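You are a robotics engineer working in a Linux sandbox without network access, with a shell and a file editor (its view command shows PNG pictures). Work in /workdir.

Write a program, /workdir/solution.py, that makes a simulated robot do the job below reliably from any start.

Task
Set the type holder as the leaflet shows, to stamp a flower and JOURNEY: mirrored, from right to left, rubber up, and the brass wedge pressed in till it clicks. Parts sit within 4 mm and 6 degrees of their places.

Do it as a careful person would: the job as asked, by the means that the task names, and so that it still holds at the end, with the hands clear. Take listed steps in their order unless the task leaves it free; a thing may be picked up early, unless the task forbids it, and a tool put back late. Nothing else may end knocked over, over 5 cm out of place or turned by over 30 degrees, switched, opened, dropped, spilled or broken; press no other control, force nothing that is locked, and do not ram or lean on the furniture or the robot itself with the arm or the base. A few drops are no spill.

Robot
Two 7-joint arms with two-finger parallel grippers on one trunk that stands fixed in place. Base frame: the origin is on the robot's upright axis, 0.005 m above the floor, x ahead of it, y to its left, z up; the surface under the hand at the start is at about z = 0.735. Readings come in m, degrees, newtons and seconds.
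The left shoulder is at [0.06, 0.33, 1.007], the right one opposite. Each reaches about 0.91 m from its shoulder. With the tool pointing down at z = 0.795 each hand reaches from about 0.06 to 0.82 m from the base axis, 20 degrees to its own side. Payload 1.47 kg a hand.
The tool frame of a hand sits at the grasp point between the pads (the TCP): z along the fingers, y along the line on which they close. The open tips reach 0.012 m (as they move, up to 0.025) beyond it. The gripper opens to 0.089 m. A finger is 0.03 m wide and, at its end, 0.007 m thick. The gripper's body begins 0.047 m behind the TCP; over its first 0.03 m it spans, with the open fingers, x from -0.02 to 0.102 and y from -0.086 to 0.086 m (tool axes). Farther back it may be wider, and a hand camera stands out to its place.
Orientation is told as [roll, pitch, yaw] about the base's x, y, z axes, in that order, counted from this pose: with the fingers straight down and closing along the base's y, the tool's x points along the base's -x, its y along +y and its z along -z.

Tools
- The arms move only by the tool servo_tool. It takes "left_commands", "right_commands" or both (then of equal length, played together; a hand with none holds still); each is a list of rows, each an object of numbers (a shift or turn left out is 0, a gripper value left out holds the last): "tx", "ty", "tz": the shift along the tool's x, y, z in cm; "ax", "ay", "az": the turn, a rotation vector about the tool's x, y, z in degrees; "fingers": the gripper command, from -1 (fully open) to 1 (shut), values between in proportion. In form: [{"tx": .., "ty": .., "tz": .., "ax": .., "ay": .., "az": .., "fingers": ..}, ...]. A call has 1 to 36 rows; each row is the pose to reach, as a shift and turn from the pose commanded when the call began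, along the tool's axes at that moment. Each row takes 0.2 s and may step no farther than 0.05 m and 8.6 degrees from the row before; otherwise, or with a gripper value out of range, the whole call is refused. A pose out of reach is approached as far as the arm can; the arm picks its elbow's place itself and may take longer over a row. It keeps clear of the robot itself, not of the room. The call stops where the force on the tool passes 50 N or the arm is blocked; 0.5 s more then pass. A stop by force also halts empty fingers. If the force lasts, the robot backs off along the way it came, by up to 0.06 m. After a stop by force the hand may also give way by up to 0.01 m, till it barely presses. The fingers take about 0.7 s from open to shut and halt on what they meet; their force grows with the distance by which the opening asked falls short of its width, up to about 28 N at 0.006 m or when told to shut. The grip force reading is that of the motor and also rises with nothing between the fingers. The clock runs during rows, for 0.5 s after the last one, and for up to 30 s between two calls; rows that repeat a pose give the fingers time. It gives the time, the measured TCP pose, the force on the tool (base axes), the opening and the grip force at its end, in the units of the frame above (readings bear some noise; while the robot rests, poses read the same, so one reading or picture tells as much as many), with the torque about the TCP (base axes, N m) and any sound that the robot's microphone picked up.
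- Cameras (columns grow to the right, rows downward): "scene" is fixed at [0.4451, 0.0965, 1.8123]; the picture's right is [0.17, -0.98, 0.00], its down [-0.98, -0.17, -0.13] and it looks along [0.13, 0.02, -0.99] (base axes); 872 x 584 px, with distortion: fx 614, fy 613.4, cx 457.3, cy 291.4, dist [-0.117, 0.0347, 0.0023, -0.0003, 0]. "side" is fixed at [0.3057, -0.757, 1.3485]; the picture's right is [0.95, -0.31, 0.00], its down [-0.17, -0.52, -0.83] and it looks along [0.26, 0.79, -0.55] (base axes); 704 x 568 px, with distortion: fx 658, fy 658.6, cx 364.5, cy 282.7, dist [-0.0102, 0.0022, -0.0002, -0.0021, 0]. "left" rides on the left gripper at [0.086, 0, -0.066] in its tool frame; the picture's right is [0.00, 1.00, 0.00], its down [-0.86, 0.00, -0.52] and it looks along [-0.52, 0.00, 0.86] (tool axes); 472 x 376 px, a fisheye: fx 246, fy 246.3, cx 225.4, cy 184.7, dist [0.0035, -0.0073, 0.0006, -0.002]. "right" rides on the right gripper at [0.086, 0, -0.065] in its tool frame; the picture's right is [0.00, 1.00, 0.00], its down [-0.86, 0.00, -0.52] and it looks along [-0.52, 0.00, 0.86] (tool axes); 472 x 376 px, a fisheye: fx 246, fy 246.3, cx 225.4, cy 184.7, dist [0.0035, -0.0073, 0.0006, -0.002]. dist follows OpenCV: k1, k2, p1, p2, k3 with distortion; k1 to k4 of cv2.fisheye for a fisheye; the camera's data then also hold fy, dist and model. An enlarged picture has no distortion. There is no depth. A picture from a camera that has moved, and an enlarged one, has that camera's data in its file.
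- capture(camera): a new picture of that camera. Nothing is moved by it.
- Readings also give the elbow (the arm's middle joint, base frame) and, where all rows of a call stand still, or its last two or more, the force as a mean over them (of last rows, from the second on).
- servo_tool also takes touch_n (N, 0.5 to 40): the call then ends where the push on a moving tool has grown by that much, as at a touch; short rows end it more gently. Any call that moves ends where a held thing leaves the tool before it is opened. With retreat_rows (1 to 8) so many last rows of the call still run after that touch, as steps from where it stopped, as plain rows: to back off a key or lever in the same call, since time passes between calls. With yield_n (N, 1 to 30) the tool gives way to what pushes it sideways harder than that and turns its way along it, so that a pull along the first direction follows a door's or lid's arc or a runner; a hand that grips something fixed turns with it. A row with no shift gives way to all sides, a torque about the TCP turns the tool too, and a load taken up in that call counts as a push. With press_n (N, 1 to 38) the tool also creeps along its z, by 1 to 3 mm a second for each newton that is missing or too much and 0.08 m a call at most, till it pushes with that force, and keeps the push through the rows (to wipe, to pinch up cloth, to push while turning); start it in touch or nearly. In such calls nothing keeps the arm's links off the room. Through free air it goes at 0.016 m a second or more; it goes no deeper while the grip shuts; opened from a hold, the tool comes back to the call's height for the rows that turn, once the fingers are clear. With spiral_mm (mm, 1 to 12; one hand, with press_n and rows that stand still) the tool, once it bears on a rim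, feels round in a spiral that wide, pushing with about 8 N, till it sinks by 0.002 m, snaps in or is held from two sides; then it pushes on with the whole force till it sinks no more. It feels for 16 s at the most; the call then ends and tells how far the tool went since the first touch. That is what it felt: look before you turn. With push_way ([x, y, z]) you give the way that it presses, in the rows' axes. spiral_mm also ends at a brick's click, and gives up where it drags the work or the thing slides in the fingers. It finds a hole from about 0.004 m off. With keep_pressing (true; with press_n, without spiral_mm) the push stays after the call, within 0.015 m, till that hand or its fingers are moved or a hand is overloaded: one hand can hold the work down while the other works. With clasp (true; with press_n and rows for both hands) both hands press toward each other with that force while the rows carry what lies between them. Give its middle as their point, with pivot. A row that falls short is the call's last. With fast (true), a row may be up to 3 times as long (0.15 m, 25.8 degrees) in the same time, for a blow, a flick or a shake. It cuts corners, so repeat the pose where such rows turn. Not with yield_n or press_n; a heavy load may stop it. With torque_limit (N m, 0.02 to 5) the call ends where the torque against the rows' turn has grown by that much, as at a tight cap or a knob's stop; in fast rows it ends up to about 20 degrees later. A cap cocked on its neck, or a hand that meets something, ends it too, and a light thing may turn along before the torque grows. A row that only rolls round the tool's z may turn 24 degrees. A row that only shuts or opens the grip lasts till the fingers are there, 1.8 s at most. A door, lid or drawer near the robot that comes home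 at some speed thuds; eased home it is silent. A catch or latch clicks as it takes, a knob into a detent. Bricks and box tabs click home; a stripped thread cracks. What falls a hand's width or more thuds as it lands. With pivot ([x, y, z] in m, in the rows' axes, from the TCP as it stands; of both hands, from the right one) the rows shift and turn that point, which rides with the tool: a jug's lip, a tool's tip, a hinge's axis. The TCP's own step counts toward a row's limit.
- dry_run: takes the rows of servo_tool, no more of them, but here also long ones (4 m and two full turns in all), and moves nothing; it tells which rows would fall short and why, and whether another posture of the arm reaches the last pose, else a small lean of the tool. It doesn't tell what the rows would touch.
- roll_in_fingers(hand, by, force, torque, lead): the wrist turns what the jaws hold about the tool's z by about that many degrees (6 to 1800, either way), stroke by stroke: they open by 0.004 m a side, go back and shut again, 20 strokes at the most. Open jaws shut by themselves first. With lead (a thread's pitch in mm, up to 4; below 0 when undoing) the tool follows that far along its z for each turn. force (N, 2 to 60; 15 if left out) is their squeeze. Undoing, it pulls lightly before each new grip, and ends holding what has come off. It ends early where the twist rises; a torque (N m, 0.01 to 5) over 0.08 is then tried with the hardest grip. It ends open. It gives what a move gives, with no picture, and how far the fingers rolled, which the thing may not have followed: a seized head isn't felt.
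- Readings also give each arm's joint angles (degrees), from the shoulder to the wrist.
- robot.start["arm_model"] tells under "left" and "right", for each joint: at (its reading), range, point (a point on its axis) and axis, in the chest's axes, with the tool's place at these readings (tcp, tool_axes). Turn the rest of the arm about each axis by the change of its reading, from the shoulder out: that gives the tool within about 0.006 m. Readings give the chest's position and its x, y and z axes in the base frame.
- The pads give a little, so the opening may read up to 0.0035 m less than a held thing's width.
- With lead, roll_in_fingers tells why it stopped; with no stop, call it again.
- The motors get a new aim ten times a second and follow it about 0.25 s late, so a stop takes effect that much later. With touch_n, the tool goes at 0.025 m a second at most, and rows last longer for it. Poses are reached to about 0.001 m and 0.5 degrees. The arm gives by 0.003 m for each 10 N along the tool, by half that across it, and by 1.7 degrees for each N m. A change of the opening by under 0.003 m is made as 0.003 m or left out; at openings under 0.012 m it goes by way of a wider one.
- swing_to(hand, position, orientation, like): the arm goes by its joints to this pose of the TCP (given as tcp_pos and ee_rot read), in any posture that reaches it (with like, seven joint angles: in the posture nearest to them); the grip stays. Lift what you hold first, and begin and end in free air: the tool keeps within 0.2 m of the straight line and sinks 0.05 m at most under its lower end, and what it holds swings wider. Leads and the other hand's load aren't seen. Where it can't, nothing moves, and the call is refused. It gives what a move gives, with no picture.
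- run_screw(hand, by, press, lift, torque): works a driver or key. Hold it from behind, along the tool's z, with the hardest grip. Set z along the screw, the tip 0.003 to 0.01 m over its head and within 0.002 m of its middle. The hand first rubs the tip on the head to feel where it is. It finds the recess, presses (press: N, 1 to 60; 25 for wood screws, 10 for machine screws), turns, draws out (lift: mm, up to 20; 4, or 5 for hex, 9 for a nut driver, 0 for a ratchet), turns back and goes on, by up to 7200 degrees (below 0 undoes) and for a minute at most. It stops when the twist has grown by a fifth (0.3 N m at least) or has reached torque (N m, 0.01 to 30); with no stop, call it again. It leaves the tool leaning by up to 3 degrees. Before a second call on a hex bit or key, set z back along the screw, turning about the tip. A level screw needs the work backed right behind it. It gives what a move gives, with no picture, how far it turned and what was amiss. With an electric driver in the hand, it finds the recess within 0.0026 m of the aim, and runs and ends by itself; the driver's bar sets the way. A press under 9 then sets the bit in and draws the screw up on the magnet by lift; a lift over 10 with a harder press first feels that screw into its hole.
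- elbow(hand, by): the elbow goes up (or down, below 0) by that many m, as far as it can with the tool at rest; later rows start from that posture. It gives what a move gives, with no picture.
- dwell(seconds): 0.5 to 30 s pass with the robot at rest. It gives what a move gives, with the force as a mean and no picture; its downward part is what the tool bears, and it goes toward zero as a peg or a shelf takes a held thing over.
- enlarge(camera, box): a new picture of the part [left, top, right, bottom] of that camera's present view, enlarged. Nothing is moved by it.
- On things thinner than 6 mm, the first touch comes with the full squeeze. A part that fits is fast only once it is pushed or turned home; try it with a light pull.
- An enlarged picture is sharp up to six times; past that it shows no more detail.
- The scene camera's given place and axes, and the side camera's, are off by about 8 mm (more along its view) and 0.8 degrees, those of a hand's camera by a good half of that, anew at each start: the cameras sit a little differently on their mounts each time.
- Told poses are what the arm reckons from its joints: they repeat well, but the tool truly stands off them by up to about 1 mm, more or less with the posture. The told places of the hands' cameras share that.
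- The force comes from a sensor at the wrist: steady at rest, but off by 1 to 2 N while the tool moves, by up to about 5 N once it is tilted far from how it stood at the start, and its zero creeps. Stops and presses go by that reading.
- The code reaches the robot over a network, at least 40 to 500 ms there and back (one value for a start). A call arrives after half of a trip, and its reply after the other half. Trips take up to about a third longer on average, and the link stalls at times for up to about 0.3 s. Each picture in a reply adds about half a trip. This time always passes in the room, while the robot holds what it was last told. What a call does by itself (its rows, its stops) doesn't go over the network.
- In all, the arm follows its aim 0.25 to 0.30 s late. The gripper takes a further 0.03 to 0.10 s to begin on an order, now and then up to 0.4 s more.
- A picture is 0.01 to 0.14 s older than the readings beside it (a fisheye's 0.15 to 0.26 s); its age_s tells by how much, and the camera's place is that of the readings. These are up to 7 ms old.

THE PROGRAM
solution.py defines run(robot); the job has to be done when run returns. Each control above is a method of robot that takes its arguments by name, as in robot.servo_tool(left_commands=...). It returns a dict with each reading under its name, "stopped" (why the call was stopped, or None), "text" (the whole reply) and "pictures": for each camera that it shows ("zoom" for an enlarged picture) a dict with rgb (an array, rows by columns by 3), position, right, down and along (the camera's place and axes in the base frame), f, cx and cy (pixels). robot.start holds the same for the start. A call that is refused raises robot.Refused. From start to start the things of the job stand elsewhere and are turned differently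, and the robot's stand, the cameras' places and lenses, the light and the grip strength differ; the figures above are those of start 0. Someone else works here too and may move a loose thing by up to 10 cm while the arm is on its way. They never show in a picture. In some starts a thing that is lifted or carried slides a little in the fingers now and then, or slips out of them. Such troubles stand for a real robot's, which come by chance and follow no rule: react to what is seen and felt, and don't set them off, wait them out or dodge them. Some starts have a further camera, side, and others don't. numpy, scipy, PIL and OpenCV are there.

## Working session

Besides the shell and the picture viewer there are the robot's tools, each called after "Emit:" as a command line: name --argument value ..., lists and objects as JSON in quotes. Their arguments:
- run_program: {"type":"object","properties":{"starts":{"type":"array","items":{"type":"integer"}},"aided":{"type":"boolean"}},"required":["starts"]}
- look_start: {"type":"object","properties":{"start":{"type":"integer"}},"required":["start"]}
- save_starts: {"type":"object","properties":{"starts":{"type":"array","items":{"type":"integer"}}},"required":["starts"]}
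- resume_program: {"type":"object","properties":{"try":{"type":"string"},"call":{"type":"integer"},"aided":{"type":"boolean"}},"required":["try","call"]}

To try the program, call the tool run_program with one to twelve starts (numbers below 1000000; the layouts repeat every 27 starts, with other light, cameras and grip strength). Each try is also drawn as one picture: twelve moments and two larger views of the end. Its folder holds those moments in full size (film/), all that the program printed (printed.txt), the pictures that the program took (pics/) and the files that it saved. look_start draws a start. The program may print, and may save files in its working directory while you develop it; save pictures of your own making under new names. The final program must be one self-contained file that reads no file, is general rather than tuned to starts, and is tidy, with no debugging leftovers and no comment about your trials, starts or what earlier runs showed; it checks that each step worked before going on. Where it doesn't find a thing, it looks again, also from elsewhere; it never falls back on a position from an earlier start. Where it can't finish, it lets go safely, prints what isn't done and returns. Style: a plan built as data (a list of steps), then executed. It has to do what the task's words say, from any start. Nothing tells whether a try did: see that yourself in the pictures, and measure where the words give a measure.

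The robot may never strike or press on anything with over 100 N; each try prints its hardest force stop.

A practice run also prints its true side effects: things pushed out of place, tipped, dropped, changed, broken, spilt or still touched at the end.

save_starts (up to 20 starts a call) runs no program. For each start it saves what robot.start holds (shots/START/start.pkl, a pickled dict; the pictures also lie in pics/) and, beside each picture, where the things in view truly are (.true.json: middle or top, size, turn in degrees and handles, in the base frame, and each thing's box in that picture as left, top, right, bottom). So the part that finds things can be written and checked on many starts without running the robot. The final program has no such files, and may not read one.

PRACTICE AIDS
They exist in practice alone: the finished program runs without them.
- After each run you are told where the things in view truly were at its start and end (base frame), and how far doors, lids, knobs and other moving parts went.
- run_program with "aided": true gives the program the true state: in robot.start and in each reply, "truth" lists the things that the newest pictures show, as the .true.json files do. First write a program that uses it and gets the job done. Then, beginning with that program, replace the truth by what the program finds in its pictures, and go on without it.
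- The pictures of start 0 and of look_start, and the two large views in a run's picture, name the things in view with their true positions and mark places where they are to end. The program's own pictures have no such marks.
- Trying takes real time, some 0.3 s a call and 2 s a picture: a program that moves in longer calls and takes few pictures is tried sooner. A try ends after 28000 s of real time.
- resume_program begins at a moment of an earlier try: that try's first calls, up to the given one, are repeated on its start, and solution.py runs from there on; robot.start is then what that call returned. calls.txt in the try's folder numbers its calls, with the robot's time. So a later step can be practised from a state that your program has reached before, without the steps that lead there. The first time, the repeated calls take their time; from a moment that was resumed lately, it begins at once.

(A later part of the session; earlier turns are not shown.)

```bash
cd /workdir && ls . src dev runs | head -100 && wc -l src/*.py && cat src/a_shapes.py src/b_vision.py
```

```text
.:
dev
my
pics
runs
shots
solution.py
src
start0

dev:
base.py
build.py
drop.py
ed.py
lib.py
log.py
m1.py
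m2.py
m3.py
m4.py
m5.py
m6.py
m7.py
meas.py
mont.py
rec.py
resume.py
seed.py
src_011
src_014
sum.py
t1.py
t2.py
t3.py
x1.py

runs:
002_start0
003_start0
004_start19
005_start19
006_start19
007_start19
008_start1
008_start5
009_start1
009_start5
010_start0
010_start10
010_start11
010_start12
010_start13
010_start2
010_start3
010_start4
010_start6
010_start7
010_start8
010_start9
011_start4
012_start4
013_start0
013_start1
013_start2
013_start3
014_start0
014_start10
014_start11
014_start5
014_start6
014_start7
014_start8
014_start9
015_start10
015_start8

src:
a_shapes.py
b_vision.py
c_finding.py
d_arm.py
e_grasps.py
f_job.py
  190 src/a_shapes.py
  301 src/b_vision.py
  357 src/c_finding.py
  173 src/d_arm.py
  135 src/e_grasps.py
  395 src/f_job.py
 1551 total
"""Set a word stamp: a flower and JOURNEY go into the type holder, then the brass wedge is pressed in.

The scene camera finds the parts, a hand camera measures them from close by, and touch ends every
set-down. Shapes are given in mm at the kit's nominal size; all else is in m, degrees and N.
"""
import itertools
from collections import Counter
from dataclasses import dataclass, field, replace
from typing import Callable

import cv2
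import numpy as np
from scipy.ndimage import gaussian_filter1d
from scipy.spatial.transform import Rotation

MM = 0.001
UP = np.array([0.0, 0.0, 1.0])
TABLE_HEIGHT = 0.735           # roughly; it is measured at each start
MEETING_POINT = (0.42, 0.0)    # both arms reach it with ease


class Trouble(Exception):
    """A step did not go as meant; the text says what was seen or felt."""


# ------------------------------------------------------------------------------------------------
# Poses
# ------------------------------------------------------------------------------------------------

def turn(axis, degrees):
    """The 4 x 4 pose of a turn about the axis 'x', 'y' or 'z'."""
    i, j = {"x": (1, 2), "y": (2, 0), "z": (0, 1)}[axis]
    pose = np.eye(4)
    pose[i, i] = pose[j, j] = np.cos(np.radians(degrees))
    pose[j, i] = np.sin(np.radians(degrees))
    pose[i, j] = -pose[j, i]
    return pose


def shift(x=0.0, y=0.0, z=0.0):
    pose = np.eye(4)
    pose[:3, 3] = x, y, z
    return pose


def nudge(x):
    """The pose of a shift x[:3] with a turn by the rotation vector x[3:6] (degrees)."""
    pose = shift(*x[:3])
    pose[:3, :3] = cv2.Rodrigues(np.radians(np.asarray(x[3:6], float)))[0]
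    return pose


def motion(pose):
    """The x whose nudge is this pose."""
    return np.concatenate([pose[:3, 3], Rotation.from_matrix(pose[:3, :3]).as_rotvec(degrees=True)])


def carry(pose, points):
    return np.asarray(points, float) @ pose[:3, :3].T + pose[:3, 3]


def inverse(pose):
    return np.linalg.inv(pose)


def unit(vectors):
    return vectors / np.maximum(np.linalg.norm(vectors, axis=-1, keepdims=True), 1e-12)


def wrap(degrees):
    return (degrees + 180.0) % 360.0 - 180.0


def bearing(vector):
    return float(np.degrees(np.arctan2(vector[1], vector[0])))


def angle_between(a, b):
    """The size of the turn from one pose to another."""
    return float(np.degrees(np.arccos(np.clip((np.trace(a[:3, :3].T @ b[:3, :3]) - 1) / 2, -1, 1))))


def corners(low, high):
    return np.array(list(itertools.product(*zip(low, high))), float)


# ------------------------------------------------------------------------------------------------
# The kit. A part's frame is at the middle of its foot: x along the line of type towards the
# flower's end, y towards the top of the letters, z up. The holder's frame is turned alike.
# ------------------------------------------------------------------------------------------------

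DEPTH, WOOD_HEIGHT, TYPE_HEIGHT = 24.0, 26.0, 27.8
HOLDER_LENGTH, HOLDER_WIDTH, HOLDER_HEIGHT = 193.4, 42.0, 23.1
END_WALL, CHANNEL_WIDTH, FLOOR_HEIGHT, PIN_FROM_END = 11.4, 24.8, 11.6, 19.5
EDGE_RADIUS = 0.8
HOLDER_IN_CLEATS = [corners([-x, -y, 0], [x, y, z]) for x, y, z in
                    [(HOLDER_LENGTH / 2, HOLDER_WIDTH / 2, HOLDER_HEIGHT), (57.7, 33.5, 6), (109.5, 12.5, 6)]]
HOLDER_WALLS = [corners([x * side, y * side, 0], [HOLDER_LENGTH / 2 * side, HOLDER_WIDTH / 2 * side, z]) for side in (-1, 1)
                for x, y, z in [(-HOLDER_LENGTH / 2, CHANNEL_WIDTH / 2, HOLDER_HEIGHT), (-HOLDER_LENGTH / 2, -5, FLOOR_HEIGHT),
                                (HOLDER_LENGTH / 2 - END_WALL, -HOLDER_WIDTH / 2, HOLDER_HEIGHT)]]
LEAFLET_LEAN = 0.6   # how far the leaflet stands back for each unit of its height, at the least


def outline(text):
    return np.array([point.split(",") for point in text.split()], float)


def with_half_turn(points):
    return np.vstack([points, -points])


def with_mirror_image(points):
    return np.vstack([points, points[::-1] * [-1, 1]])


def arc(x, radius, start, end, count):
    angles = np.radians(np.linspace(start, end, count))
    return np.column_stack([x + radius * np.cos(angles), radius * np.sin(angles)])


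PETAL = np.vstack([arc(7.93, 2.28, -123, 123, 11), [3.75, 0.0]])

# The raised rubber as seen from above; it lies to the left of each outline.
GLYPHS = {
    "flower": [arc(0, 2.47, 0, 337.5, 16)] + [PETAL @ turn("z", a)[:2, :2] for a in range(0, 360, 45)],
    "J": [outline("-5.5,9.5 -5.5,-3.3 -5.2,-5.5 -4.65,-6.9 -3.5,-8.45 -2.1,-9.2 -0.4,-9.55 1.2,-9.5 "
                  "2.1,-9.2 3.5,-8.45 4.6,-7.05 5.1,-5.8 5.4,-4.3 5.45,-2.45 1.5,-2.45 1.3,-4.05 0.9,-4.7 "
                  "0.15,-5 -0.7,-4.65 -1.05,-4.05 -1.25,-2.7 -1.25,9.5")],
    "O": [with_half_turn(outline("0,9.55 -2.1,9.4 -4.4,8.8 -6.1,7.9 -7.2,7 -8.15,5.7 -8.9,4.2 -9.4,2.2 "
                                 "-9.55,0 -9.4,-2.2 -8.9,-4.2 -8.15,-5.7 -7.2,-7 -6.1,-7.9 -4.4,-8.8 -2.1,-9.4")),
          with_half_turn(outline("0.9,5.05 2.2,4.5 3.05,3.6 3.45,2.85 3.72,1.4 3.72,-1.4 3.45,-2.85 "
                                 "3.05,-3.6 2.2,-4.5 0.9,-5.05"))],
    "U": [with_mirror_image(outline("-0.5,-5 -1.7,-4.5 -2.5,-3.55 -2.85,-2.45 -2.9,9.5 -8.1,9.5 -8.1,-2.5 "
                                    "-7.85,-4.1 -7.4,-5.5 -6.8,-6.6 -5.6,-7.85 -4.55,-8.55 -2.8,-9.2 -0.7,-9.5"))],
    "R": [outline("7.35,9.52 -2.8,9.52 -4.5,8.9 -5.85,7.65 -6.85,5.3 -7,3.85 -6.85,2.4 -6.05,0.3 -5.35,-0.65 "
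                  "-4.1,-1.55 -7.35,-9.5 -2.05,-9.5 0.65,-2.65 2.52,-2.65 2.52,-9.5 7.35,-9.5"),
          outline("-1.5,4.85 -0.7,5.2 2.48,5.2 2.48,1.66 -0.85,1.66 -1.75,2.3 -2.05,3.1 -2,4")],
    "N": [with_half_turn(outline("-3.6,9.52 -8.8,9.52 -8.8,-9.52 -3.85,-9.52 3.58,-0.4"))],
    "E": [outline("-5.95,9.52 -5.95,4.95 1.63,4.95 1.63,2.3 -4.9,2.3 -4.9,-2.05 1.63,-2.05 1.63,-5 "
                  "-6.17,-5 -6.17,-9.52 6.18,-9.52 6.18,9.52")],
    "Y": [with_mirror_image(outline("-0.02,3.3 -2.5,9.52 -6.85,9.52 -1.97,-2.2 -1.97,-9.52"))],
}


@dataclass
class Part:
    name: str
    size: np.ndarray      # width along the line, depth, height
    body: np.ndarray      # corners of the convex body, set in by its edges' radius
    radius: float
    glyph: list           # outlines of the rubber; empty for the wedge
    alike: tuple          # turns about z that leave it the same

    @property
    def middle(self):
        return UP * self.size[2] / 2


def type_block(name, width, alike=(0,)):
    inner = np.array([width / 2, DEPTH / 2, WOOD_HEIGHT]) - EDGE_RADIUS
    body = corners([-inner[0], -inner[1], EDGE_RADIUS], inner)
    return Part(name, np.array([width, DEPTH, TYPE_HEIGHT]), body, EDGE_RADIUS, GLYPHS[name], alike)


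WEDGE = Part("wedge", np.array([15.4, DEPTH, 23.1]),
             np.vstack([corners([-7.7, -12, 5.8], [7.7, 12, 23.1]), corners([-6.4, -11.7, 0], [6.4, 11.7, 0])[::2]]),
             0.0, [], (0, 180))
BLOCKS = [type_block("flower", 24.0, (0, 90, 180, 270)), type_block("J", 14.43),
          type_block("O", 22.57, (0, 180)), type_block("U", 19.69), type_block("R", 18.27),
          type_block("N", 21.12, (0, 180)), type_block("E", 15.86), type_block("Y", 17.13)]
PARTS = {part.name: part for part in BLOCKS + [WEDGE]}

# The turns that lay a part on each of its faces; the first leaves it standing.
FACES = [np.eye(4), turn("y", 90), turn("y", -90), turn("x", 90), turn("x", -90), turn("x", 180)]


def line_places():
    """Each part's x in the holder: the blocks share the channel's slack, the wedge is on its pin."""
    pin, end = PIN_FROM_END - HOLDER_LENGTH / 2, HOLDER_LENGTH / 2 - END_WALL
    slack = end - pin - WEDGE.size[0] / 2 - sum(block.size[0] for block in BLOCKS)
    places = {WEDGE.name: pin}
    for block in BLOCKS:
        end -= slack / (len(BLOCKS) + 4) + block.size[0]
        places[block.name] = end + block.size[0] / 2
    return places


PLACES = line_places()


# ------------------------------------------------------------------------------------------------
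# Pictures
# ------------------------------------------------------------------------------------------------

class View:
    """A picture and its camera. `fix` corrects the camera's told place; `tone` is the mat's colour."""

    def __init__(self, picture, fix, tone):
        self.picture, self.fix, self.tone = picture, fix, tone
        u, _, vt = np.linalg.svd(np.column_stack([picture["right"], picture["down"], picture["along"]]))
        self.told = shift(*picture["position"])
        self.told[:3, :3] = u @ vt
        self.cues = {}

    @property
    def eye(self):
        return (self.told @ self.fix)[:3, 3]

    def project(self, points):
        """The points' pixels, and the pixels to a metre at each."""
        camera, picture = self.told @ self.fix, self.picture
        local = (np.asarray(points, float) - camera[:3, 3]) @ camera[:3, :3]
        depth = np.maximum(local[..., 2], 1e-3)
        x, y = local[..., 0] / depth, local[..., 1] / depth
        r, k = np.hypot(x, y) + 1e-12, picture.get("dist")
        if picture.get("model") == "fisheye":
            a = np.arctan(r)
            gain = a * (1 + k[0] * a ** 2 + k[1] * a ** 4 + k[2] * a ** 6 + k[3] * a ** 8) / r
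            x, y = x * gain, y * gain
        elif k is not None:
            q = np.minimum(r, 1.2) ** 2
            gain = 1 + k[0] * q + k[1] * q ** 2 + k[4] * q ** 3
            x, y = (x * gain + 2 * k[2] * x * y + k[3] * (r * r + 2 * x * x),
                    y * gain + 2 * k[3] * x * y + k[2] * (r * r + 2 * y * y))
        pixels = np.stack([picture["f"] * x + picture["cx"],
                           picture.get("fy", picture["f"]) * y + picture["cy"]], axis=-1)
        return pixels, picture["f"] / depth

    def shows(self, points, margin=3.0):
        pixels = self.project(points)[0]
        rows, columns = self.picture["rgb"].shape[:2]
        return ((pixels > margin) & (pixels < np.array([columns, rows]) - 1 - margin)).all(axis=-1)

    def cue(self, name):
        """'colour': log RGB; 'red' and 'warm': how much redder and warmer than the mat."""
        if not self.cues:
            log = np.log(cv2.GaussianBlur(self.picture["rgb"].astype(np.float32), (0, 0), 0.8) + 6)
            red = log[..., 0] - log[..., 1] - np.float32(self.tone[0])
            warm = red + log[..., 0] - log[..., 2] - np.float32(self.tone[1])
            self.cues = {"colour": log, "red": red, "warm": warm, "solid": np.clip(warm, 0.15, 0.85)}
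        return self.cues[name]

    def at(self, name, pixels):
        pixels = pixels.astype(np.float32)
        return cv2.remap(self.cue(name), pixels[..., 0], pixels[..., 1], cv2.INTER_LINEAR,
                         borderMode=cv2.BORDER_REPLICATE)

    def grain(self, fine, coarse):
        """The way that edges run near each pixel, as a complex number of the doubled angle (blurs in pixels)."""
        log = cv2.GaussianBlur(self.cue("colour"), (0, 0), fine)
        along = (np.gradient(log, axis=0) - 1j * np.gradient(log, axis=1)) * fine
        grain = (along ** 2).sum(axis=2) / ((np.abs(along) ** 2).sum(axis=2) + 0.06 ** 2)
        return cv2.GaussianBlur(grain.real, (0, 0), coarse) + 1j * cv2.GaussianBlur(grain.imag, (0, 0), coarse)

    def sample(self, name, points):
        """A cue at a grid of points."""
        return self.at(name, self.project(points)[0])


def level_grid(middle, half_x, half_y, step):
    """Points of a level plane: x grows with the column, y with the row."""
    nx, ny = round(half_x / step), round(half_y / step)
    x, y = np.meshgrid(np.arange(-nx, nx + 1) * step, np.arange(-ny, ny + 1) * step)
    return np.stack([x, y, np.zeros_like(x)], axis=-1) + middle


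def mat_tone(picture, grid):
    """The mat's log red/green and log red/blue: the usual colour among the greener half of the grid."""
    view = View(picture, np.eye(4), (0.0, 0.0))
    log = view.sample("colour", grid)[view.shows(grid)]
    tones = log[:, :1] - log[:, 1:]
    return np.median(tones[tones[:, 0] <= np.percentile(tones[:, 0], 70)], axis=0)


# ------------------------------------------------------------------------------------------------
# Fitting a shape's edges to pictures
# ------------------------------------------------------------------------------------------------

@dataclass
class Edges:
    """Points on edges, in a shape's frame. The cue falls off across them, `radius` beyond the point."""
    points: np.ndarray
    along: np.ndarray
    outward: np.ndarray
    radius: float
    cue: str

    def only(self, keep):
        return Edges(self.points[keep], self.along[keep], self.outward[keep], self.radius, self.cue)


def edge_points(segments, spacing, radius, cue, margin=0.0):
    """Edges from (start, end, outward) triples, kept `margin` away from the ends."""
    rows = []
    for start, end, outward in segments:
        start, end = np.asarray(start, float), np.asarray(end, float)
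        length = np.linalg.norm(end - start)
        if length > 2 * margin + 0.3:
            count = int(np.ceil((length - 2 * margin) / spacing))
            for way in margin + (np.arange(count) + 0.5) * (length - 2 * margin) / count:
                rows.append([start + (end - start) * way / length, (end - start) / length, outward])
    rows = np.array(rows, float).reshape(-1, 3, 3)
    return Edges(rows[:, 0], rows[:, 1], rows[:, 2], radius, cue)


def rubber_rim(part):
    segments = [((*a, TYPE_HEIGHT), (*b, TYPE_HEIGHT), unit(np.array([b[1] - a[1], a[0] - b[0], 0.0])))
                for line in part.glyph for a, b in zip(line, np.roll(line, -1, axis=0))]
    return edge_points(segments, 1.0, 0.0, "red", margin=0.25)


def rubber_mask(part):
    """The glyph at ten pixels to the mm, about the pixel (150, 150)."""
    mask = np.zeros((301, 301), np.uint8)
    return cv2.fillPoly(mask, [np.round(line * 10 + 150).astype(np.int32) for line in part.glyph], 1)


RIMS = {block.name: rubber_rim(block) for block in BLOCKS}
RUBBER = {block.name: rubber_mask(block) for block in BLOCKS}


def meets_rubber(part, eye, points):
    """Whether the lines of sight through these points pass through the rubber."""
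    rays, hit = points - eye, np.zeros(len(points), bool)
    for z in np.linspace(WOOD_HEIGHT, TYPE_HEIGHT, 5):
        where = eye[:2] + rays[:, :2] * ((z - eye[2]) / (rays[:, 2:] + 1e-9))
        index = np.clip(np.round(where * 10 + 150), 0, 300).astype(int)
        hit |= RUBBER[part.name][index[:, 1], index[:, 0]] > 0
    return hit


def glyph_edges(part, eye):
    """The border of the red as seen from the eye: the rubber's foot where its wall shows, else its top."""
    rim = RIMS[part.name]
    if unit(eye - UP * TYPE_HEIGHT)[2] < 0.3:
        return rim.only(np.zeros(len(rim.points), bool))
    points = rim.points.copy()
    points[((eye - points) * rim.outward).sum(axis=1) > 0, 2] = WOOD_HEIGHT
    free = ~meets_rubber(part, eye, points + 0.7 * rim.outward)
    return Edges(points, rim.along, rim.outward, 0.0, "red").only(free)


def silhouette_edges(part, eye):
    """The outline of the part's body as seen from the eye."""
    sight = unit(part.middle - eye)
    plane = np.linalg.svd(sight[None])[2][1:]
    rays = part.body - eye
    hull = cv2.convexHull(np.float32(100 * rays @ plane.T / (rays @ sight)[:, None]), returnPoints=False)[:, 0]
    segments = []
    for a, b in zip(part.body[hull], part.body[np.roll(hull, -1)]):
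        outward = unit(np.cross(a - eye, b - eye))
        if np.linalg.norm(np.cross(b - a, sight)) > 2.5:
            segments.append((a, b, outward * np.sign(outward @ (a - part.middle))))
    edges = edge_points(segments, 1.2, part.radius, "solid", margin=0.8)
    if part.glyph:
        edges = edges.only(~meets_rubber(part, eye, edges.points + (part.radius + 0.5) * edges.outward))
    return edges


def top_edges(part, eye):
    """What marks an upright part even against wood: its glyph, or the rim of the wedge's top."""
    if part.glyph:
        return [glyph_edges(part, eye)]
    rim = corners([*-part.size[:2] / 2, part.size[2]], part.size * [0.5, 0.5, 1])[[0, 4, 6, 2]]
    segments = [(a, b, unit((a + b) * [1, 1, 0])) for a, b in zip(rim, np.roll(rim, -1, axis=0))]
    return [edge_points(segments, 1.0, 0.0, "colour", margin=0.8)]


def held_edges(part, eye):
    """What marks an upright part in the fingers, whose pads hide the sides of the wedge's top."""
    if part.glyph:
        return top_edges(part, eye)
    top, body = top_edges(part, eye)[0], replace(silhouette_edges(part, eye), cue="colour")
    return [top.only(np.abs(top.points[:, 1]) < DEPTH / 2 - 1), body.only(body.points[:, 2] < part.size[2] - 3)]


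def all_edges(part, eye):
    """What marks a part on the mat, however it lies."""
    return [silhouette_edges(part, eye)] + ([glyph_edges(part, eye)] if part.glyph else [])


def box_segments(part):
    """The twelve edges of the box round the part's body, as (start, end, outward)."""
    box, signs = corners(part.body.min(axis=0), part.body.max(axis=0)), corners([-1] * 3, [1] * 3)
    return [(box[i], box[i | bit], unit(signs[i] + signs[i | bit])) for i in range(8) for bit in (1, 2, 4) if not i & bit]


def face_the_eye(edges, eye):
    """For each point on a box's edges, whether one of the two faces that meet there is turned to the eye."""
    return ((eye - edges.points) * edges.outward).max(axis=-1) > 0


def holder_edges(eye):
    """The rails' outer top edges and the brass stop's, where nothing of the holder shows beyond them."""
    x, y = HOLDER_LENGTH / 2 - EDGE_RADIUS, HOLDER_WIDTH / 2 - EDGE_RADIUS
    z, inner, stop = HOLDER_HEIGHT - EDGE_RADIUS, CHANNEL_WIDTH / 2, END_WALL - HOLDER_LENGTH / 2 - EDGE_RADIUS
    signs = list(itertools.product((-1, 1), (-1, 1)))
    on_mat = [((e * x, s * y, z), (e * 63, s * y, z), (0, s, 0)) for e, s in signs]
    on_mat += [((e * x, s * y, z), (e * x, s * (inner + 1.5), z), (e, 0, 0)) for e, s in signs] * 3
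    others = [((-50, s * y, z), (50, s * y, z), (0, s, 0)) for s in (-1, 1)]
    others += [((stop, 2 - inner, z), (stop, inner - 2, z), (1, 0, 0))] * 2
    groups = [edge_points(on_mat, 2.0, EDGE_RADIUS, "solid", 1.0), edge_points(others, 2.5, EDGE_RADIUS, "colour")]
    return [e.only(((eye - e.points) * e.outward).sum(axis=1) < 0) for e in groups]


@dataclass
class Found:
    """Edge points with the pixels where the picture shows them."""
    view: View
    edges: Edges
    normals: np.ndarray
    pixels: np.ndarray
    clear: np.ndarray
    density: np.ndarray

    def misses(self, shape):
        """How far the shape's edges lie from those seen, in m."""
        pixels = self.view.project(carry(shape, self.edges.points))[0]
        return ((pixels - self.pixels) * self.normals).sum(axis=1) / self.density + self.edges.radius * MM


def find_edges(view, shape, edges, reach):
    """Look across each edge point, up to `reach` m either way, for the strongest step of its cue."""
    edges = edges.only(view.shows(carry(shape, edges.points), 6.0))
    if not len(edges.points):
        return None
    pixels = view.project(carry(shape, edges.points))[0]
    along = unit(view.project(carry(shape, edges.points + 0.1 * edges.along))[0] - pixels)
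    normals = np.column_stack([along[:, 1], -along[:, 0]])
    sight = unit(edges.points - carry(inverse(shape), view.eye))
    across = unit(np.cross(edges.along, sight))
    across *= np.sign((across * edges.outward).sum(axis=1))[:, None]
    density = ((view.project(carry(shape, edges.points + 0.1 * across))[0] - pixels) * normals).sum(axis=1)
    normals *= np.sign(density)[:, None]
    density = np.maximum(np.abs(density) / (0.1 * np.linalg.norm(shape[:3, 0])), 1.0)
    pixels = pixels + normals * (edges.radius * MM * density)[:, None]

    step = max(0.4, reach * np.median(density) / 16)
    ways = np.arange(-24, 25) * step
    profile = view.at(edges.cue, pixels[:, None] + ways[None, :, None] * normals[:, None])
    sigma = max(1.0, 0.8 / step)
    slope = -gaussian_filter1d(profile, sigma, axis=1, order=1, mode="nearest")
    slope = np.linalg.norm(slope, axis=2) if slope.ndim == 3 else slope
    span = max(reach * np.median(density), 2.5)
    best = np.clip((slope * np.exp(-0.5 * (ways / span) ** 2) * (np.abs(ways) <= span)).argmax(axis=1), 6, 42)
    row = np.arange(len(best))
    a, b, c = slope[row, best - 1], slope[row, best], slope[row, best + 1]
    way = ways[best] + step * np.clip(0.5 * (a - c) / np.minimum(a - 2 * b + c, -1e-9), -1, 1)
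    fall = profile[row, best - 6] - profile[row, best + 6]
    clear = (np.linalg.norm(fall, axis=1) if fall.ndim == 2 else fall) > 0.12
    return Found(view, edges, normals, pixels + normals * way[:, None], clear, density)


def adjust(misses, x, spread, noise, trust=1.0):
    """Robust least squares: the x, expected within `spread` of zero, that brings misses(x) within `noise`."""
    for _ in range(4):
        miss = misses(x)
        slopes = np.column_stack([(misses(x + 1e-3 * step) - miss) / 1e-3 for step in np.diag(spread)])
        weight = trust / (noise ** 2 + miss ** 2)
        x = x - spread * np.linalg.solve(slopes.T @ (weight[:, None] * slopes) + np.eye(len(x)),
                                         slopes.T @ (weight * miss) + x / spread)
    return x


def fit(views, edges_from, model, spread, reaches, slack, start=None):
    """Fit a shape to the views, looking less far for its edges in each round.

    model(x) gives the matrix from the shape's mm to the base frame, and may set the views' fixes.
    edges_from(eye) lists the edges that show from an eye in the shape's frame.
    Returns x and, for each edge point, whether it was seen where x puts it.
    """
    spread = np.asarray(spread, float)
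    x, found = np.zeros(len(spread)) if start is None else start, []

    def misses(at):
        shape = model(at)
        return np.concatenate([f.misses(shape) for f in found])

    for reach in reaches:
        shape = model(x)
        found = [find_edges(view, shape, edges, reach * MM) for view in views
                 for edges in edges_from(carry(inverse(shape), view.eye))]
        found = [f for f in found if f is not None]
        if not found:
            return x, np.zeros(1, bool)
        clear = np.concatenate([f.clear for f in found])
        x = adjust(misses, x, spread, max(slack, reach / 5) * MM, 0.25 * clear)
    allowed = np.maximum(2.5 * slack * MM, 1.0 / np.concatenate([f.density for f in found]))
    return x, clear & (np.abs(misses(x)) < allowed)
```

```bash
cd /workdir && cat src/c_finding.py
```

```text
# ------------------------------------------------------------------------------------------------
# Finding things
# ------------------------------------------------------------------------------------------------

def best_match(image, template, margin):
    """The best correlation with the template's figure and a margin round it, and how far off-centre it is."""
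    x, y, width, height = cv2.boundingRect(np.uint8(template > 0.05))
    left, top, spare = max(x - margin, 0), max(y - margin, 0), np.subtract(image.shape, template.shape)
    figure = template[top:y + height + margin, left:x + width + margin]
    region = image[top:top + figure.shape[0] + spare[0], left:left + figure.shape[1] + spare[1]]
    _, score, _, place = cv2.minMaxLoc(cv2.matchTemplate(region, figure, cv2.TM_CCOEFF_NORMED))
    return score, place - spare[::-1] / 2


def paint(canvas, polygons, value):
    """Fill polygons given in pixels from the canvas's middle."""
    middle = (np.array(canvas.shape[::-1]) - 1) / 2
    return cv2.fillPoly(canvas, [np.round((p + middle) * 16).astype(np.int32) for p in polygons], value, shift=4)


def hull(points):
    return cv2.convexHull(np.float32(points))[:, 0]


def within(points, point):
    return cv2.pointPolygonTest(hull(points), (float(point[0]), float(point[1])), False) > 0


def cast(points, eye, z):
    """Where the lines of sight through the points meet the level z (x and y)."""
    return eye[:2] + (points - eye)[:, :2] * (z - eye[2]) / (points - eye)[:, 2:]


def match_holder(view, near, reach, headings, sizes, step):
    """The pose (within `reach` of a point of the table) and size at which the holder best suits the picture."""
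    grid = level_grid(near, reach + 0.18, reach + 0.18, step)
    image = np.clip(view.sample("warm", grid), 0, 0.6) * view.shows(grid)
    matches = []
    for heading, size in itertools.product(headings, sizes):
        pose, template = shift(*near) @ turn("z", heading), np.zeros([2 * round(0.18 / step) + 1] * 2, np.float32)
        for box in HOLDER_IN_CLEATS:
            paint(template, [hull((cast(carry(pose, box * size * MM), view.eye, near[2]) - near[:2]) / step)], 1)
        score, offset = best_match(image, template, margin=round(0.015 / step))
        matches.append((score, shift(*step * offset) @ pose, size))
    score, pose, size = max(matches, key=lambda match: match[0])
    if score < 0.55:
        raise Trouble("the type holder was not found")
    return pose, size


def brass_end_first(view, pose):
    """The holder's pose, turned so that the end with the yellow stop is at -x."""
    def yellowness(end):
        log = view.sample("colour", carry(pose, level_grid([0.091 * end, 0, HOLDER_HEIGHT * MM], 0.003, 0.006, MM)))
        return np.median(log[..., 1] - log[..., 2] + 0.5 * log[..., 1])
    return pose if yellowness(-1) > yellowness(1) else pose @ turn("z", 180)


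def leaflet_points(view, table):
    """Points on the leaflet, which leans back from its front edge, and on the gaps under its sides."""
    step, grid = 0.004, level_grid([0.8, 0.0, table], 0.32, 0.7, 0.004)
    light = view.sample("colour", grid).mean(axis=2)
    paper = (view.sample("warm", grid) > 0.25) | (light > np.percentile(light, 30) + 0.6)
    paper = cv2.morphologyEx(np.uint8(paper & view.shows(grid)), cv2.MORPH_OPEN, np.ones((13, 13), np.uint8))
    edges = []
    for contour in cv2.findContours(paper, cv2.RETR_EXTERNAL, cv2.CHAIN_APPROX_SIMPLE)[0]:
        polygon = cv2.approxPolyDP(contour, 2.5, True)[:, 0] * step + grid[0, 0, :2]
        edges += [(a, b) for a, b in zip(polygon, np.roll(polygon, -1, axis=0))
                  if 0.25 < b[1] - a[1] < 0.6 and abs(b[0] - a[0]) < 0.2]
    if not edges:
        return np.zeros((0, 3))
    a, b = min(edges, key=lambda edge: edge[0][0] + edge[1][0])
    length, heights = np.linalg.norm(b - a) / 2 + 0.01, np.arange(0, 0.3, 0.012)
    face = [(x, -LEAFLET_LEAN * z, z) for x in np.arange(-length, length, 0.012) for z in heights]
    sides = [(x, -y, z) for x in (-length, length) for z in heights for y in np.arange(LEAFLET_LEAN * z, 0.2, 0.012)]
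    return carry(shift(*(a + b) / 2, table) @ turn("z", bearing(b - a)), face + sides)


def table_map(view, earlier, bench):
    """Where things of a part's size lie on the mat or have come onto the holder, and the mat's freest spots."""
    step = 0.002
    grid = level_grid([0.58, -0.08, bench.table + 0.014], 0.36, 0.6, step)
    warm = cv2.GaussianBlur(view.sample("warm", grid), (0, 0), 0.7)
    change = view.sample("colour", grid) - earlier.sample("colour", grid)
    changed = cv2.GaussianBlur(np.linalg.norm(change - np.median(change, axis=(0, 1)), axis=2), (0, 0), 1) > 0.3
    holder = np.zeros(warm.shape, np.uint8)
    for box in bench.holder_boxes() + [bench.box(part, bench.place(part)) for part in PARTS.values()]:
        paint(holder, [hull((cast(box, view.eye, grid[0, 0, 2]) - grid.mean(axis=(0, 1))[:2]) / step)], 1)
    things = np.uint8(np.where(cv2.dilate(holder, np.ones((5, 5), np.uint8)), changed, warm > 0.4) & view.shows(grid))
    _, labels, sizes, _ = cv2.connectedComponentsWithStats(cv2.morphologyEx(things, cv2.MORPH_OPEN, np.ones((3, 3))))
    small = (labels > 0) & (sizes[labels, cv2.CC_STAT_AREA] * step ** 2 < 0.004)
    fill = cv2.GaussianBlur(np.float32(small), (0, 0), 0.006 / step)
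    blobs = []
    while fill.max() > 0.5:
        peak = grid[np.unravel_index(fill.argmax(), fill.shape)]
        fill[np.linalg.norm(grid - peak, axis=2) < 0.018] = 0
        if not len(bench.leaflet) or not within(cast(bench.leaflet, view.eye, peak[2]), peak):
            blobs.append(peak)
    room = cv2.distanceTransform(np.uint8((warm < 0.3) & view.shows(grid) & (holder == 0)), cv2.DIST_L2, 3) * step
    room = np.minimum(room, 0.085) - 0.1 * np.linalg.norm(grid[..., :2] - MEETING_POINT, axis=2)
    spots = []
    for _ in range(6):
        spots.append(grid[np.unravel_index(room.argmax(), room.shape)])
        room[np.linalg.norm(grid - spots[-1], axis=2) < 0.07] = -1
    return blobs, spots


def top_points(box, spacing):
    """A grid of points on the top of a level box, given by its corners."""
    a, *others = box[np.argsort(-box[:, 2])[:4]]
    u, v = sorted((other - a for other in others), key=np.linalg.norm)[:2]
    shares = [np.linspace(0, 1, int(np.linalg.norm(side) / spacing) + 2) for side in (u, v)]
    return np.array([a + s * u + t * v for s, t in itertools.product(*shares)])


def pierces(box, starts, end):
    """Whether the lines from the starts to the end pass through a box, given by its corners."""
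    to_box = np.linalg.inv(box[[4, 2, 1]] - box[0])
    origins, ways = (starts - box[0]) @ to_box, (end - starts) @ to_box + 1e-9
    shares = np.sort([-origins / ways, (1 - origins) / ways], axis=0)
    return np.maximum(shares[0].max(axis=1), 0) < np.minimum(shares[1].min(axis=1), 1)


def is_upright(pose):
    return pose[2, 2] > 0.9


def side_headings(pose):
    """The bearings of a resting part's four upright faces."""
    level = pose[:3, np.argmin(np.abs(pose[2, :3]))]
    return bearing(level) + np.arange(4) * 90.0


def guess_boxes(part, mm, views, low, high, count=4000):
    """Poses whose box edges run along the pictures' edges: random ones climb uphill, and the worse drop out."""
    chance = np.random.default_rng(0)
    edges = edge_points(box_segments(part), 4.0, 0.0, "colour", margin=1.0)
    edges.points += part.radius * edges.outward - part.middle

    def scores(middles, turns, grains):
        axes, total = turns.as_matrix().transpose(0, 2, 1), 0
        points = middles[:, None] + mm * edges.points @ axes
        for view, grain in zip(views, grains):
            pixels = view.project(points)[0]
            along = unit(view.project(points + mm * edges.along @ axes)[0] - pixels) @ [1, -1j]
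            column, row = np.clip(np.rint(pixels), 0, np.subtract(grain.shape[::-1], 1)).astype(int).transpose(2, 0, 1)
            shown = face_the_eye(edges, turns.apply(view.eye - middles, inverse=True)[:, None] / mm)
            total += (shown * (grain[row, column] * along ** 2).real).sum(axis=1)
        return total

    middles = low + chance.random((count, 1)) * (high - low) + chance.normal(0, 3 * MM, (count, 3))
    turns = (Rotation.from_rotvec(chance.normal(0, 0.5, (count, 3)) * chance.random((count, 1)))
             * Rotation.from_rotvec(chance.random((count, 1)) * UP * 2 * np.pi)
             * Rotation.from_matrix(np.array(FACES)[chance.integers(len(FACES), size=count), :3, :3]))
    for blur, rounds in ((2.0, 3), (1.5, 5), (1.2, 8), (0.9, 10), (0.7, 12), (0.5, 15)):
        grains = [view.grain(*np.array([0.25, blur]) * MM * view.project(low)[1]) for view in views]
        best = scores(middles, turns, grains)
        for _ in range(rounds):
            new_middles = middles + chance.normal(0, blur * MM, middles.shape)
            new_turns = Rotation.from_rotvec(chance.normal(0, 0.05 * blur, middles.shape)) * turns
            new = scores(new_middles, new_turns, grains)
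            better = (new > best)[:, None]
            middles, best = np.where(better, new_middles, middles), np.maximum(new, best)
            turns = Rotation.from_quat(np.where(better, new_turns.as_quat(), turns.as_quat()))
        keep = np.argsort(-best)[:len(best) // 2]
        middles, turns = middles[keep], turns[keep]
    return [nudge([*middle, *way]) @ shift(*-mm * part.middle) for middle, way in zip(middles, turns.as_rotvec(degrees=True))]


@dataclass
class Sighting:
    """A part's pose as fitted to pictures, and which of its edge points bear it out."""
    pose: np.ndarray
    borne_out: np.ndarray

    @property
    def share(self):
        return self.borne_out.sum() / max(len(self.borne_out), 30)

    @property
    def evidence(self):
        return int(self.borne_out.sum() - (~self.borne_out).sum())


@dataclass
class Bench:
    """What is known of the table: its height, the kit's size against nominal, and where things are."""
    table: float
    scale: float = 1.0
    holder: np.ndarray = None
    leaflet: np.ndarray = None
    free_spots: list = None
    poses: dict = field(default_factory=dict)
    seated: set = field(default_factory=set)

    @property
    def mm(self):
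        return self.scale * MM

    def shape(self, pose):
        return pose @ np.diag([self.mm, self.mm, self.mm, 1.0])

    def middle(self, part, pose):
        return carry(self.shape(pose), part.middle)

    def box(self, part, pose, margin=0.0):
        half = part.size / 2 + margin / self.mm
        return carry(self.shape(pose), corners(part.middle - half, part.middle + half))

    def holder_boxes(self):
        return [carry(self.shape(self.holder), box) for box in HOLDER_IN_CLEATS]

    def resting(self, part, face, where, heading):
        """The pose of the part lying on the table on that face, its middle over `where`."""
        height = np.abs(face[2, :3]) @ part.size / 2 * self.mm
        return shift(*where[:2], self.table + height) @ turn("z", heading) @ face @ shift(*-part.middle * self.mm)

    def turned(self, part, pose, motion):
        """The pose after a motion about the part's middle, given in the base's axes."""
        pivot = shift(*self.middle(part, pose))
        return pivot @ motion @ inverse(pivot) @ pose

    def place(self, part):
        return self.holder @ shift(PLACES[part.name] * self.mm, 0, FLOOR_HEIGHT * self.mm)

    def is_place(self, part, pose):
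        """Whether a pose is the part's place, well within what the job allows. The wedge may not be pressed yet."""
        limits = [2.8 * MM, 2.5 * MM, (6.5 if part is WEDGE else 2.5) * MM, 4.5, 4.5, 4.5]
        return (np.abs(motion(inverse(self.place(part)) @ pose)) < limits).all()

    def is_seated(self, part):
        return part.name in self.seated

    def missing(self):
        return [part for name, part in PARTS.items() if name not in self.poses]

    def explains(self, spot):
        """Whether a loose part is known to lie at the spot."""
        return any(np.linalg.norm((self.middle(PARTS[name], pose) - spot)[:2]) < 0.013
                   for name, pose in self.poses.items() if name not in self.seated)

    def other_boxes(self, part):
        return [self.box(PARTS[name], pose) for name, pose in self.poses.items() if name != part.name]

    def obstacles(self, part):
        """Points on everything but this part."""
        boxes = self.other_boxes(part) + self.holder_boxes()
        return np.vstack([self.leaflet] + [top_points(box, 0.003) for box in boxes])

    def match(self, part, view, poses, reach):
        """Of poses about one middle, the one that suits the picture best when shifted by up to `reach`."""
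        middle = self.middle(part, poses[0])
        image = view.sample("red", level_grid(middle, reach + 0.032, reach + 0.032, MM))
        matches = []
        for pose in poses:
            shape, template = self.shape(pose), np.zeros((65, 65), np.float32)
            lines = [part.body] + [np.insert(line, 2, TYPE_HEIGHT - 1, axis=1) for line in part.glyph]
            body, *glyph = [(cast(carry(shape, line), view.eye, middle[2]) - middle[:2]) / MM for line in lines]
            paint(template, [hull(body)], 0.45)
            if glyph and unit(view.eye - middle) @ pose[:3, 2] > 0.1:
                paint(template, glyph, 1.0)
            score, offset = best_match(image, cv2.GaussianBlur(template, (0, 0), 0.7), margin=3)
            matches.append((score, shift(*offset * MM) @ pose))
        return max(matches, key=lambda match: match[0])

    def refine(self, part, views, pose, height_doubt=0.3 * MM):
        """Fit the place and heading of a part that rests on the mat."""
        def moved(x):
            return self.turned(part, pose, nudge([*x[:3], 0, 0, x[3]]))
        x, borne_out = fit(views, lambda eye: all_edges(part, eye), lambda x: self.shape(moved(x)),
                           [3 * MM, 3 * MM, height_doubt, 6], (2.5, 1.5, 0.8, 0.5), 0.15)
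        return Sighting(moved(x), borne_out)

    def identify(self, parts, seen, faces, needed):
        """Note which of the parts rest, on one of these faces, at which of the spots, each with its close view."""
        found, seen = [], [(spot, view) for spot, view in seen if not self.explains(spot)]
        for part, (spot, view), face in itertools.product(parts, seen, faces):
            score, pose = self.match(part, view, [self.resting(part, face, spot, way) for way in range(0, 360, 10)], 0.01)
            sighting = score > 0.65 and self.refine(part, [view], pose, 1.5 * MM)
            if sighting and sighting.share > needed:
                heading = bearing((sighting.pose @ inverse(face))[:3, 0])
                found.append((sighting.share + score, part, self.resting(part, face, self.middle(part, sighting.pose), heading)))
        for _, part, pose in sorted(found, key=lambda entry: -entry[0]):
            if part.name not in self.poses and not self.explains(self.middle(part, pose)):
                log("survey", part.name, round(_, 2), self.middle(part, pose), round(bearing(pose[:3, 0])), round(pose[2, 2]))
                self.poses[part.name] = pose

    def tell_face(self, part, views, box):
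        """Tell on which face and which way round a part rests on the mat, given roughly how its box lies."""
        middle = np.mean([self.middle(part, self.match(part, view, [box], 0.012)[1]) for view in views], axis=0)
        poses = [self.resting(part, face, middle, heading) for face in FACES for heading in side_headings(box)]
        best = max(poses, key=lambda pose: sum(self.refine(part, [view], pose).evidence for view in views))
        sightings = [self.refine(part, [view], best) for view in views]
        return Sighting(self.refine(part, views, best).pose, np.concatenate([s.borne_out for s in sightings]))

    def find_box(self, part, views, low, high):
        """Find a part's box at any tilt, with its middle near the line from low to high."""
        edges = edge_points(box_segments(part), 1.5, part.radius, "colour", margin=1.0)
        solids = self.other_boxes(part) + [carry(self.shape(self.holder), box) for box in HOLDER_WALLS]
        solids = [box + MM * sum(unit(box[np.arange(8) ^ bit] - box) for bit in (1, 2, 4)) for box in solids]

        def blocked(starts, ends):
            return np.any([pierces(box, starts, ends) for box in solids], axis=0)

        def fitted(pose):
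            def moved(x):
                return self.turned(part, pose, nudge(x))

            def edges_from(eye):
                hidden = blocked(carry(self.shape(pose), edges.points), carry(self.shape(pose), eye))
                return [edges.only(face_the_eye(edges, eye) & ~hidden)]

            x, borne_out = fit(views, edges_from, lambda x: self.shape(moved(x)), [2 * MM] * 3 + [6] * 3, (1.5, 1, 1), 0.25)
            points = carry(self.shape(moved(x)), edges.points)
            buried = blocked(points, points) | (points[:, 2] < self.table - 2 * MM)
            return Sighting(moved(x), np.append(borne_out, np.zeros(buried.sum() * len(views), bool)))

        return max(map(fitted, guess_boxes(part, self.mm, views, low, high)), key=lambda sighting: sighting.evidence)

    def gauge(self, part, view, pose, spread, edges=top_edges):
        """Fit an upright part by its top, wherever it is; `spread` is the doubt along and about its axes."""
        top = shift(z=part.size[2] * self.mm)
        sightings = []
        for offset in (0, -3, 3, -6, 6, -9, 9):
            start = pose @ top @ shift(x=offset * MM)
            x, borne_out = fit([view], lambda eye: edges(part, eye),
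                               lambda x: self.shape(start @ nudge(x) @ inverse(top)), spread, (2.5, 1.5, 1, 0.6, 0.4), 0.12)
            sightings.append(Sighting(start @ nudge(x) @ inverse(top), borne_out))
            if sightings[-1].share > 0.85:
                break
        return max(sightings, key=lambda sighting: sighting.share)

    def calibrate(self, views, doubt, scale_doubt):
        """Fit the holder's pose and size, and the fix that the views share, to pictures from all round."""
        start, scale, marks = self.holder, self.scale, np.array([[-90.0, 0, 0], [90.0, 0, 0]])
        headings, sizes = bearing(start[:3, 0]) + np.arange(-4, 5, 2), np.arange(0.85, 1.2, 0.03)
        matches = [match_holder(view, start[:3, 3], 0.04, headings, sizes, 2 * MM) for view in views]
        pixels = [view.project(carry(pose, marks * size * MM))[0] for view, (pose, size) in zip(views, matches)]

        def model(x):
            views[0].fix[:] = nudge(x[5:])
            self.holder, self.scale = start @ nudge([*x[:3], 0, 0, x[3]]), scale * (1 + x[4])
            return self.shape(self.holder)

        def misses(x):
            points = carry(model(x), marks)
            seen = [view.project(points) for view in views]
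            return np.ravel([(at - mark) / density[:, None] for (at, density), mark in zip(seen, pixels)])

        spread = np.array([doubt] * 3 + [100 * doubt, scale_doubt] + [5 * MM, 5 * MM, 10 * MM] + [0.6] * 3)
        x = adjust(misses, adjust(misses, np.zeros(11), spread, 8 * MM, 30.0), spread, 1.5 * MM)
        x, borne_out = fit(views, holder_edges, model, spread, (3, 3, 2, 1.5, 1, 1), 0.25, start=x)
        model(x)
        self.table = self.holder[2, 3]
        return borne_out.mean()
```

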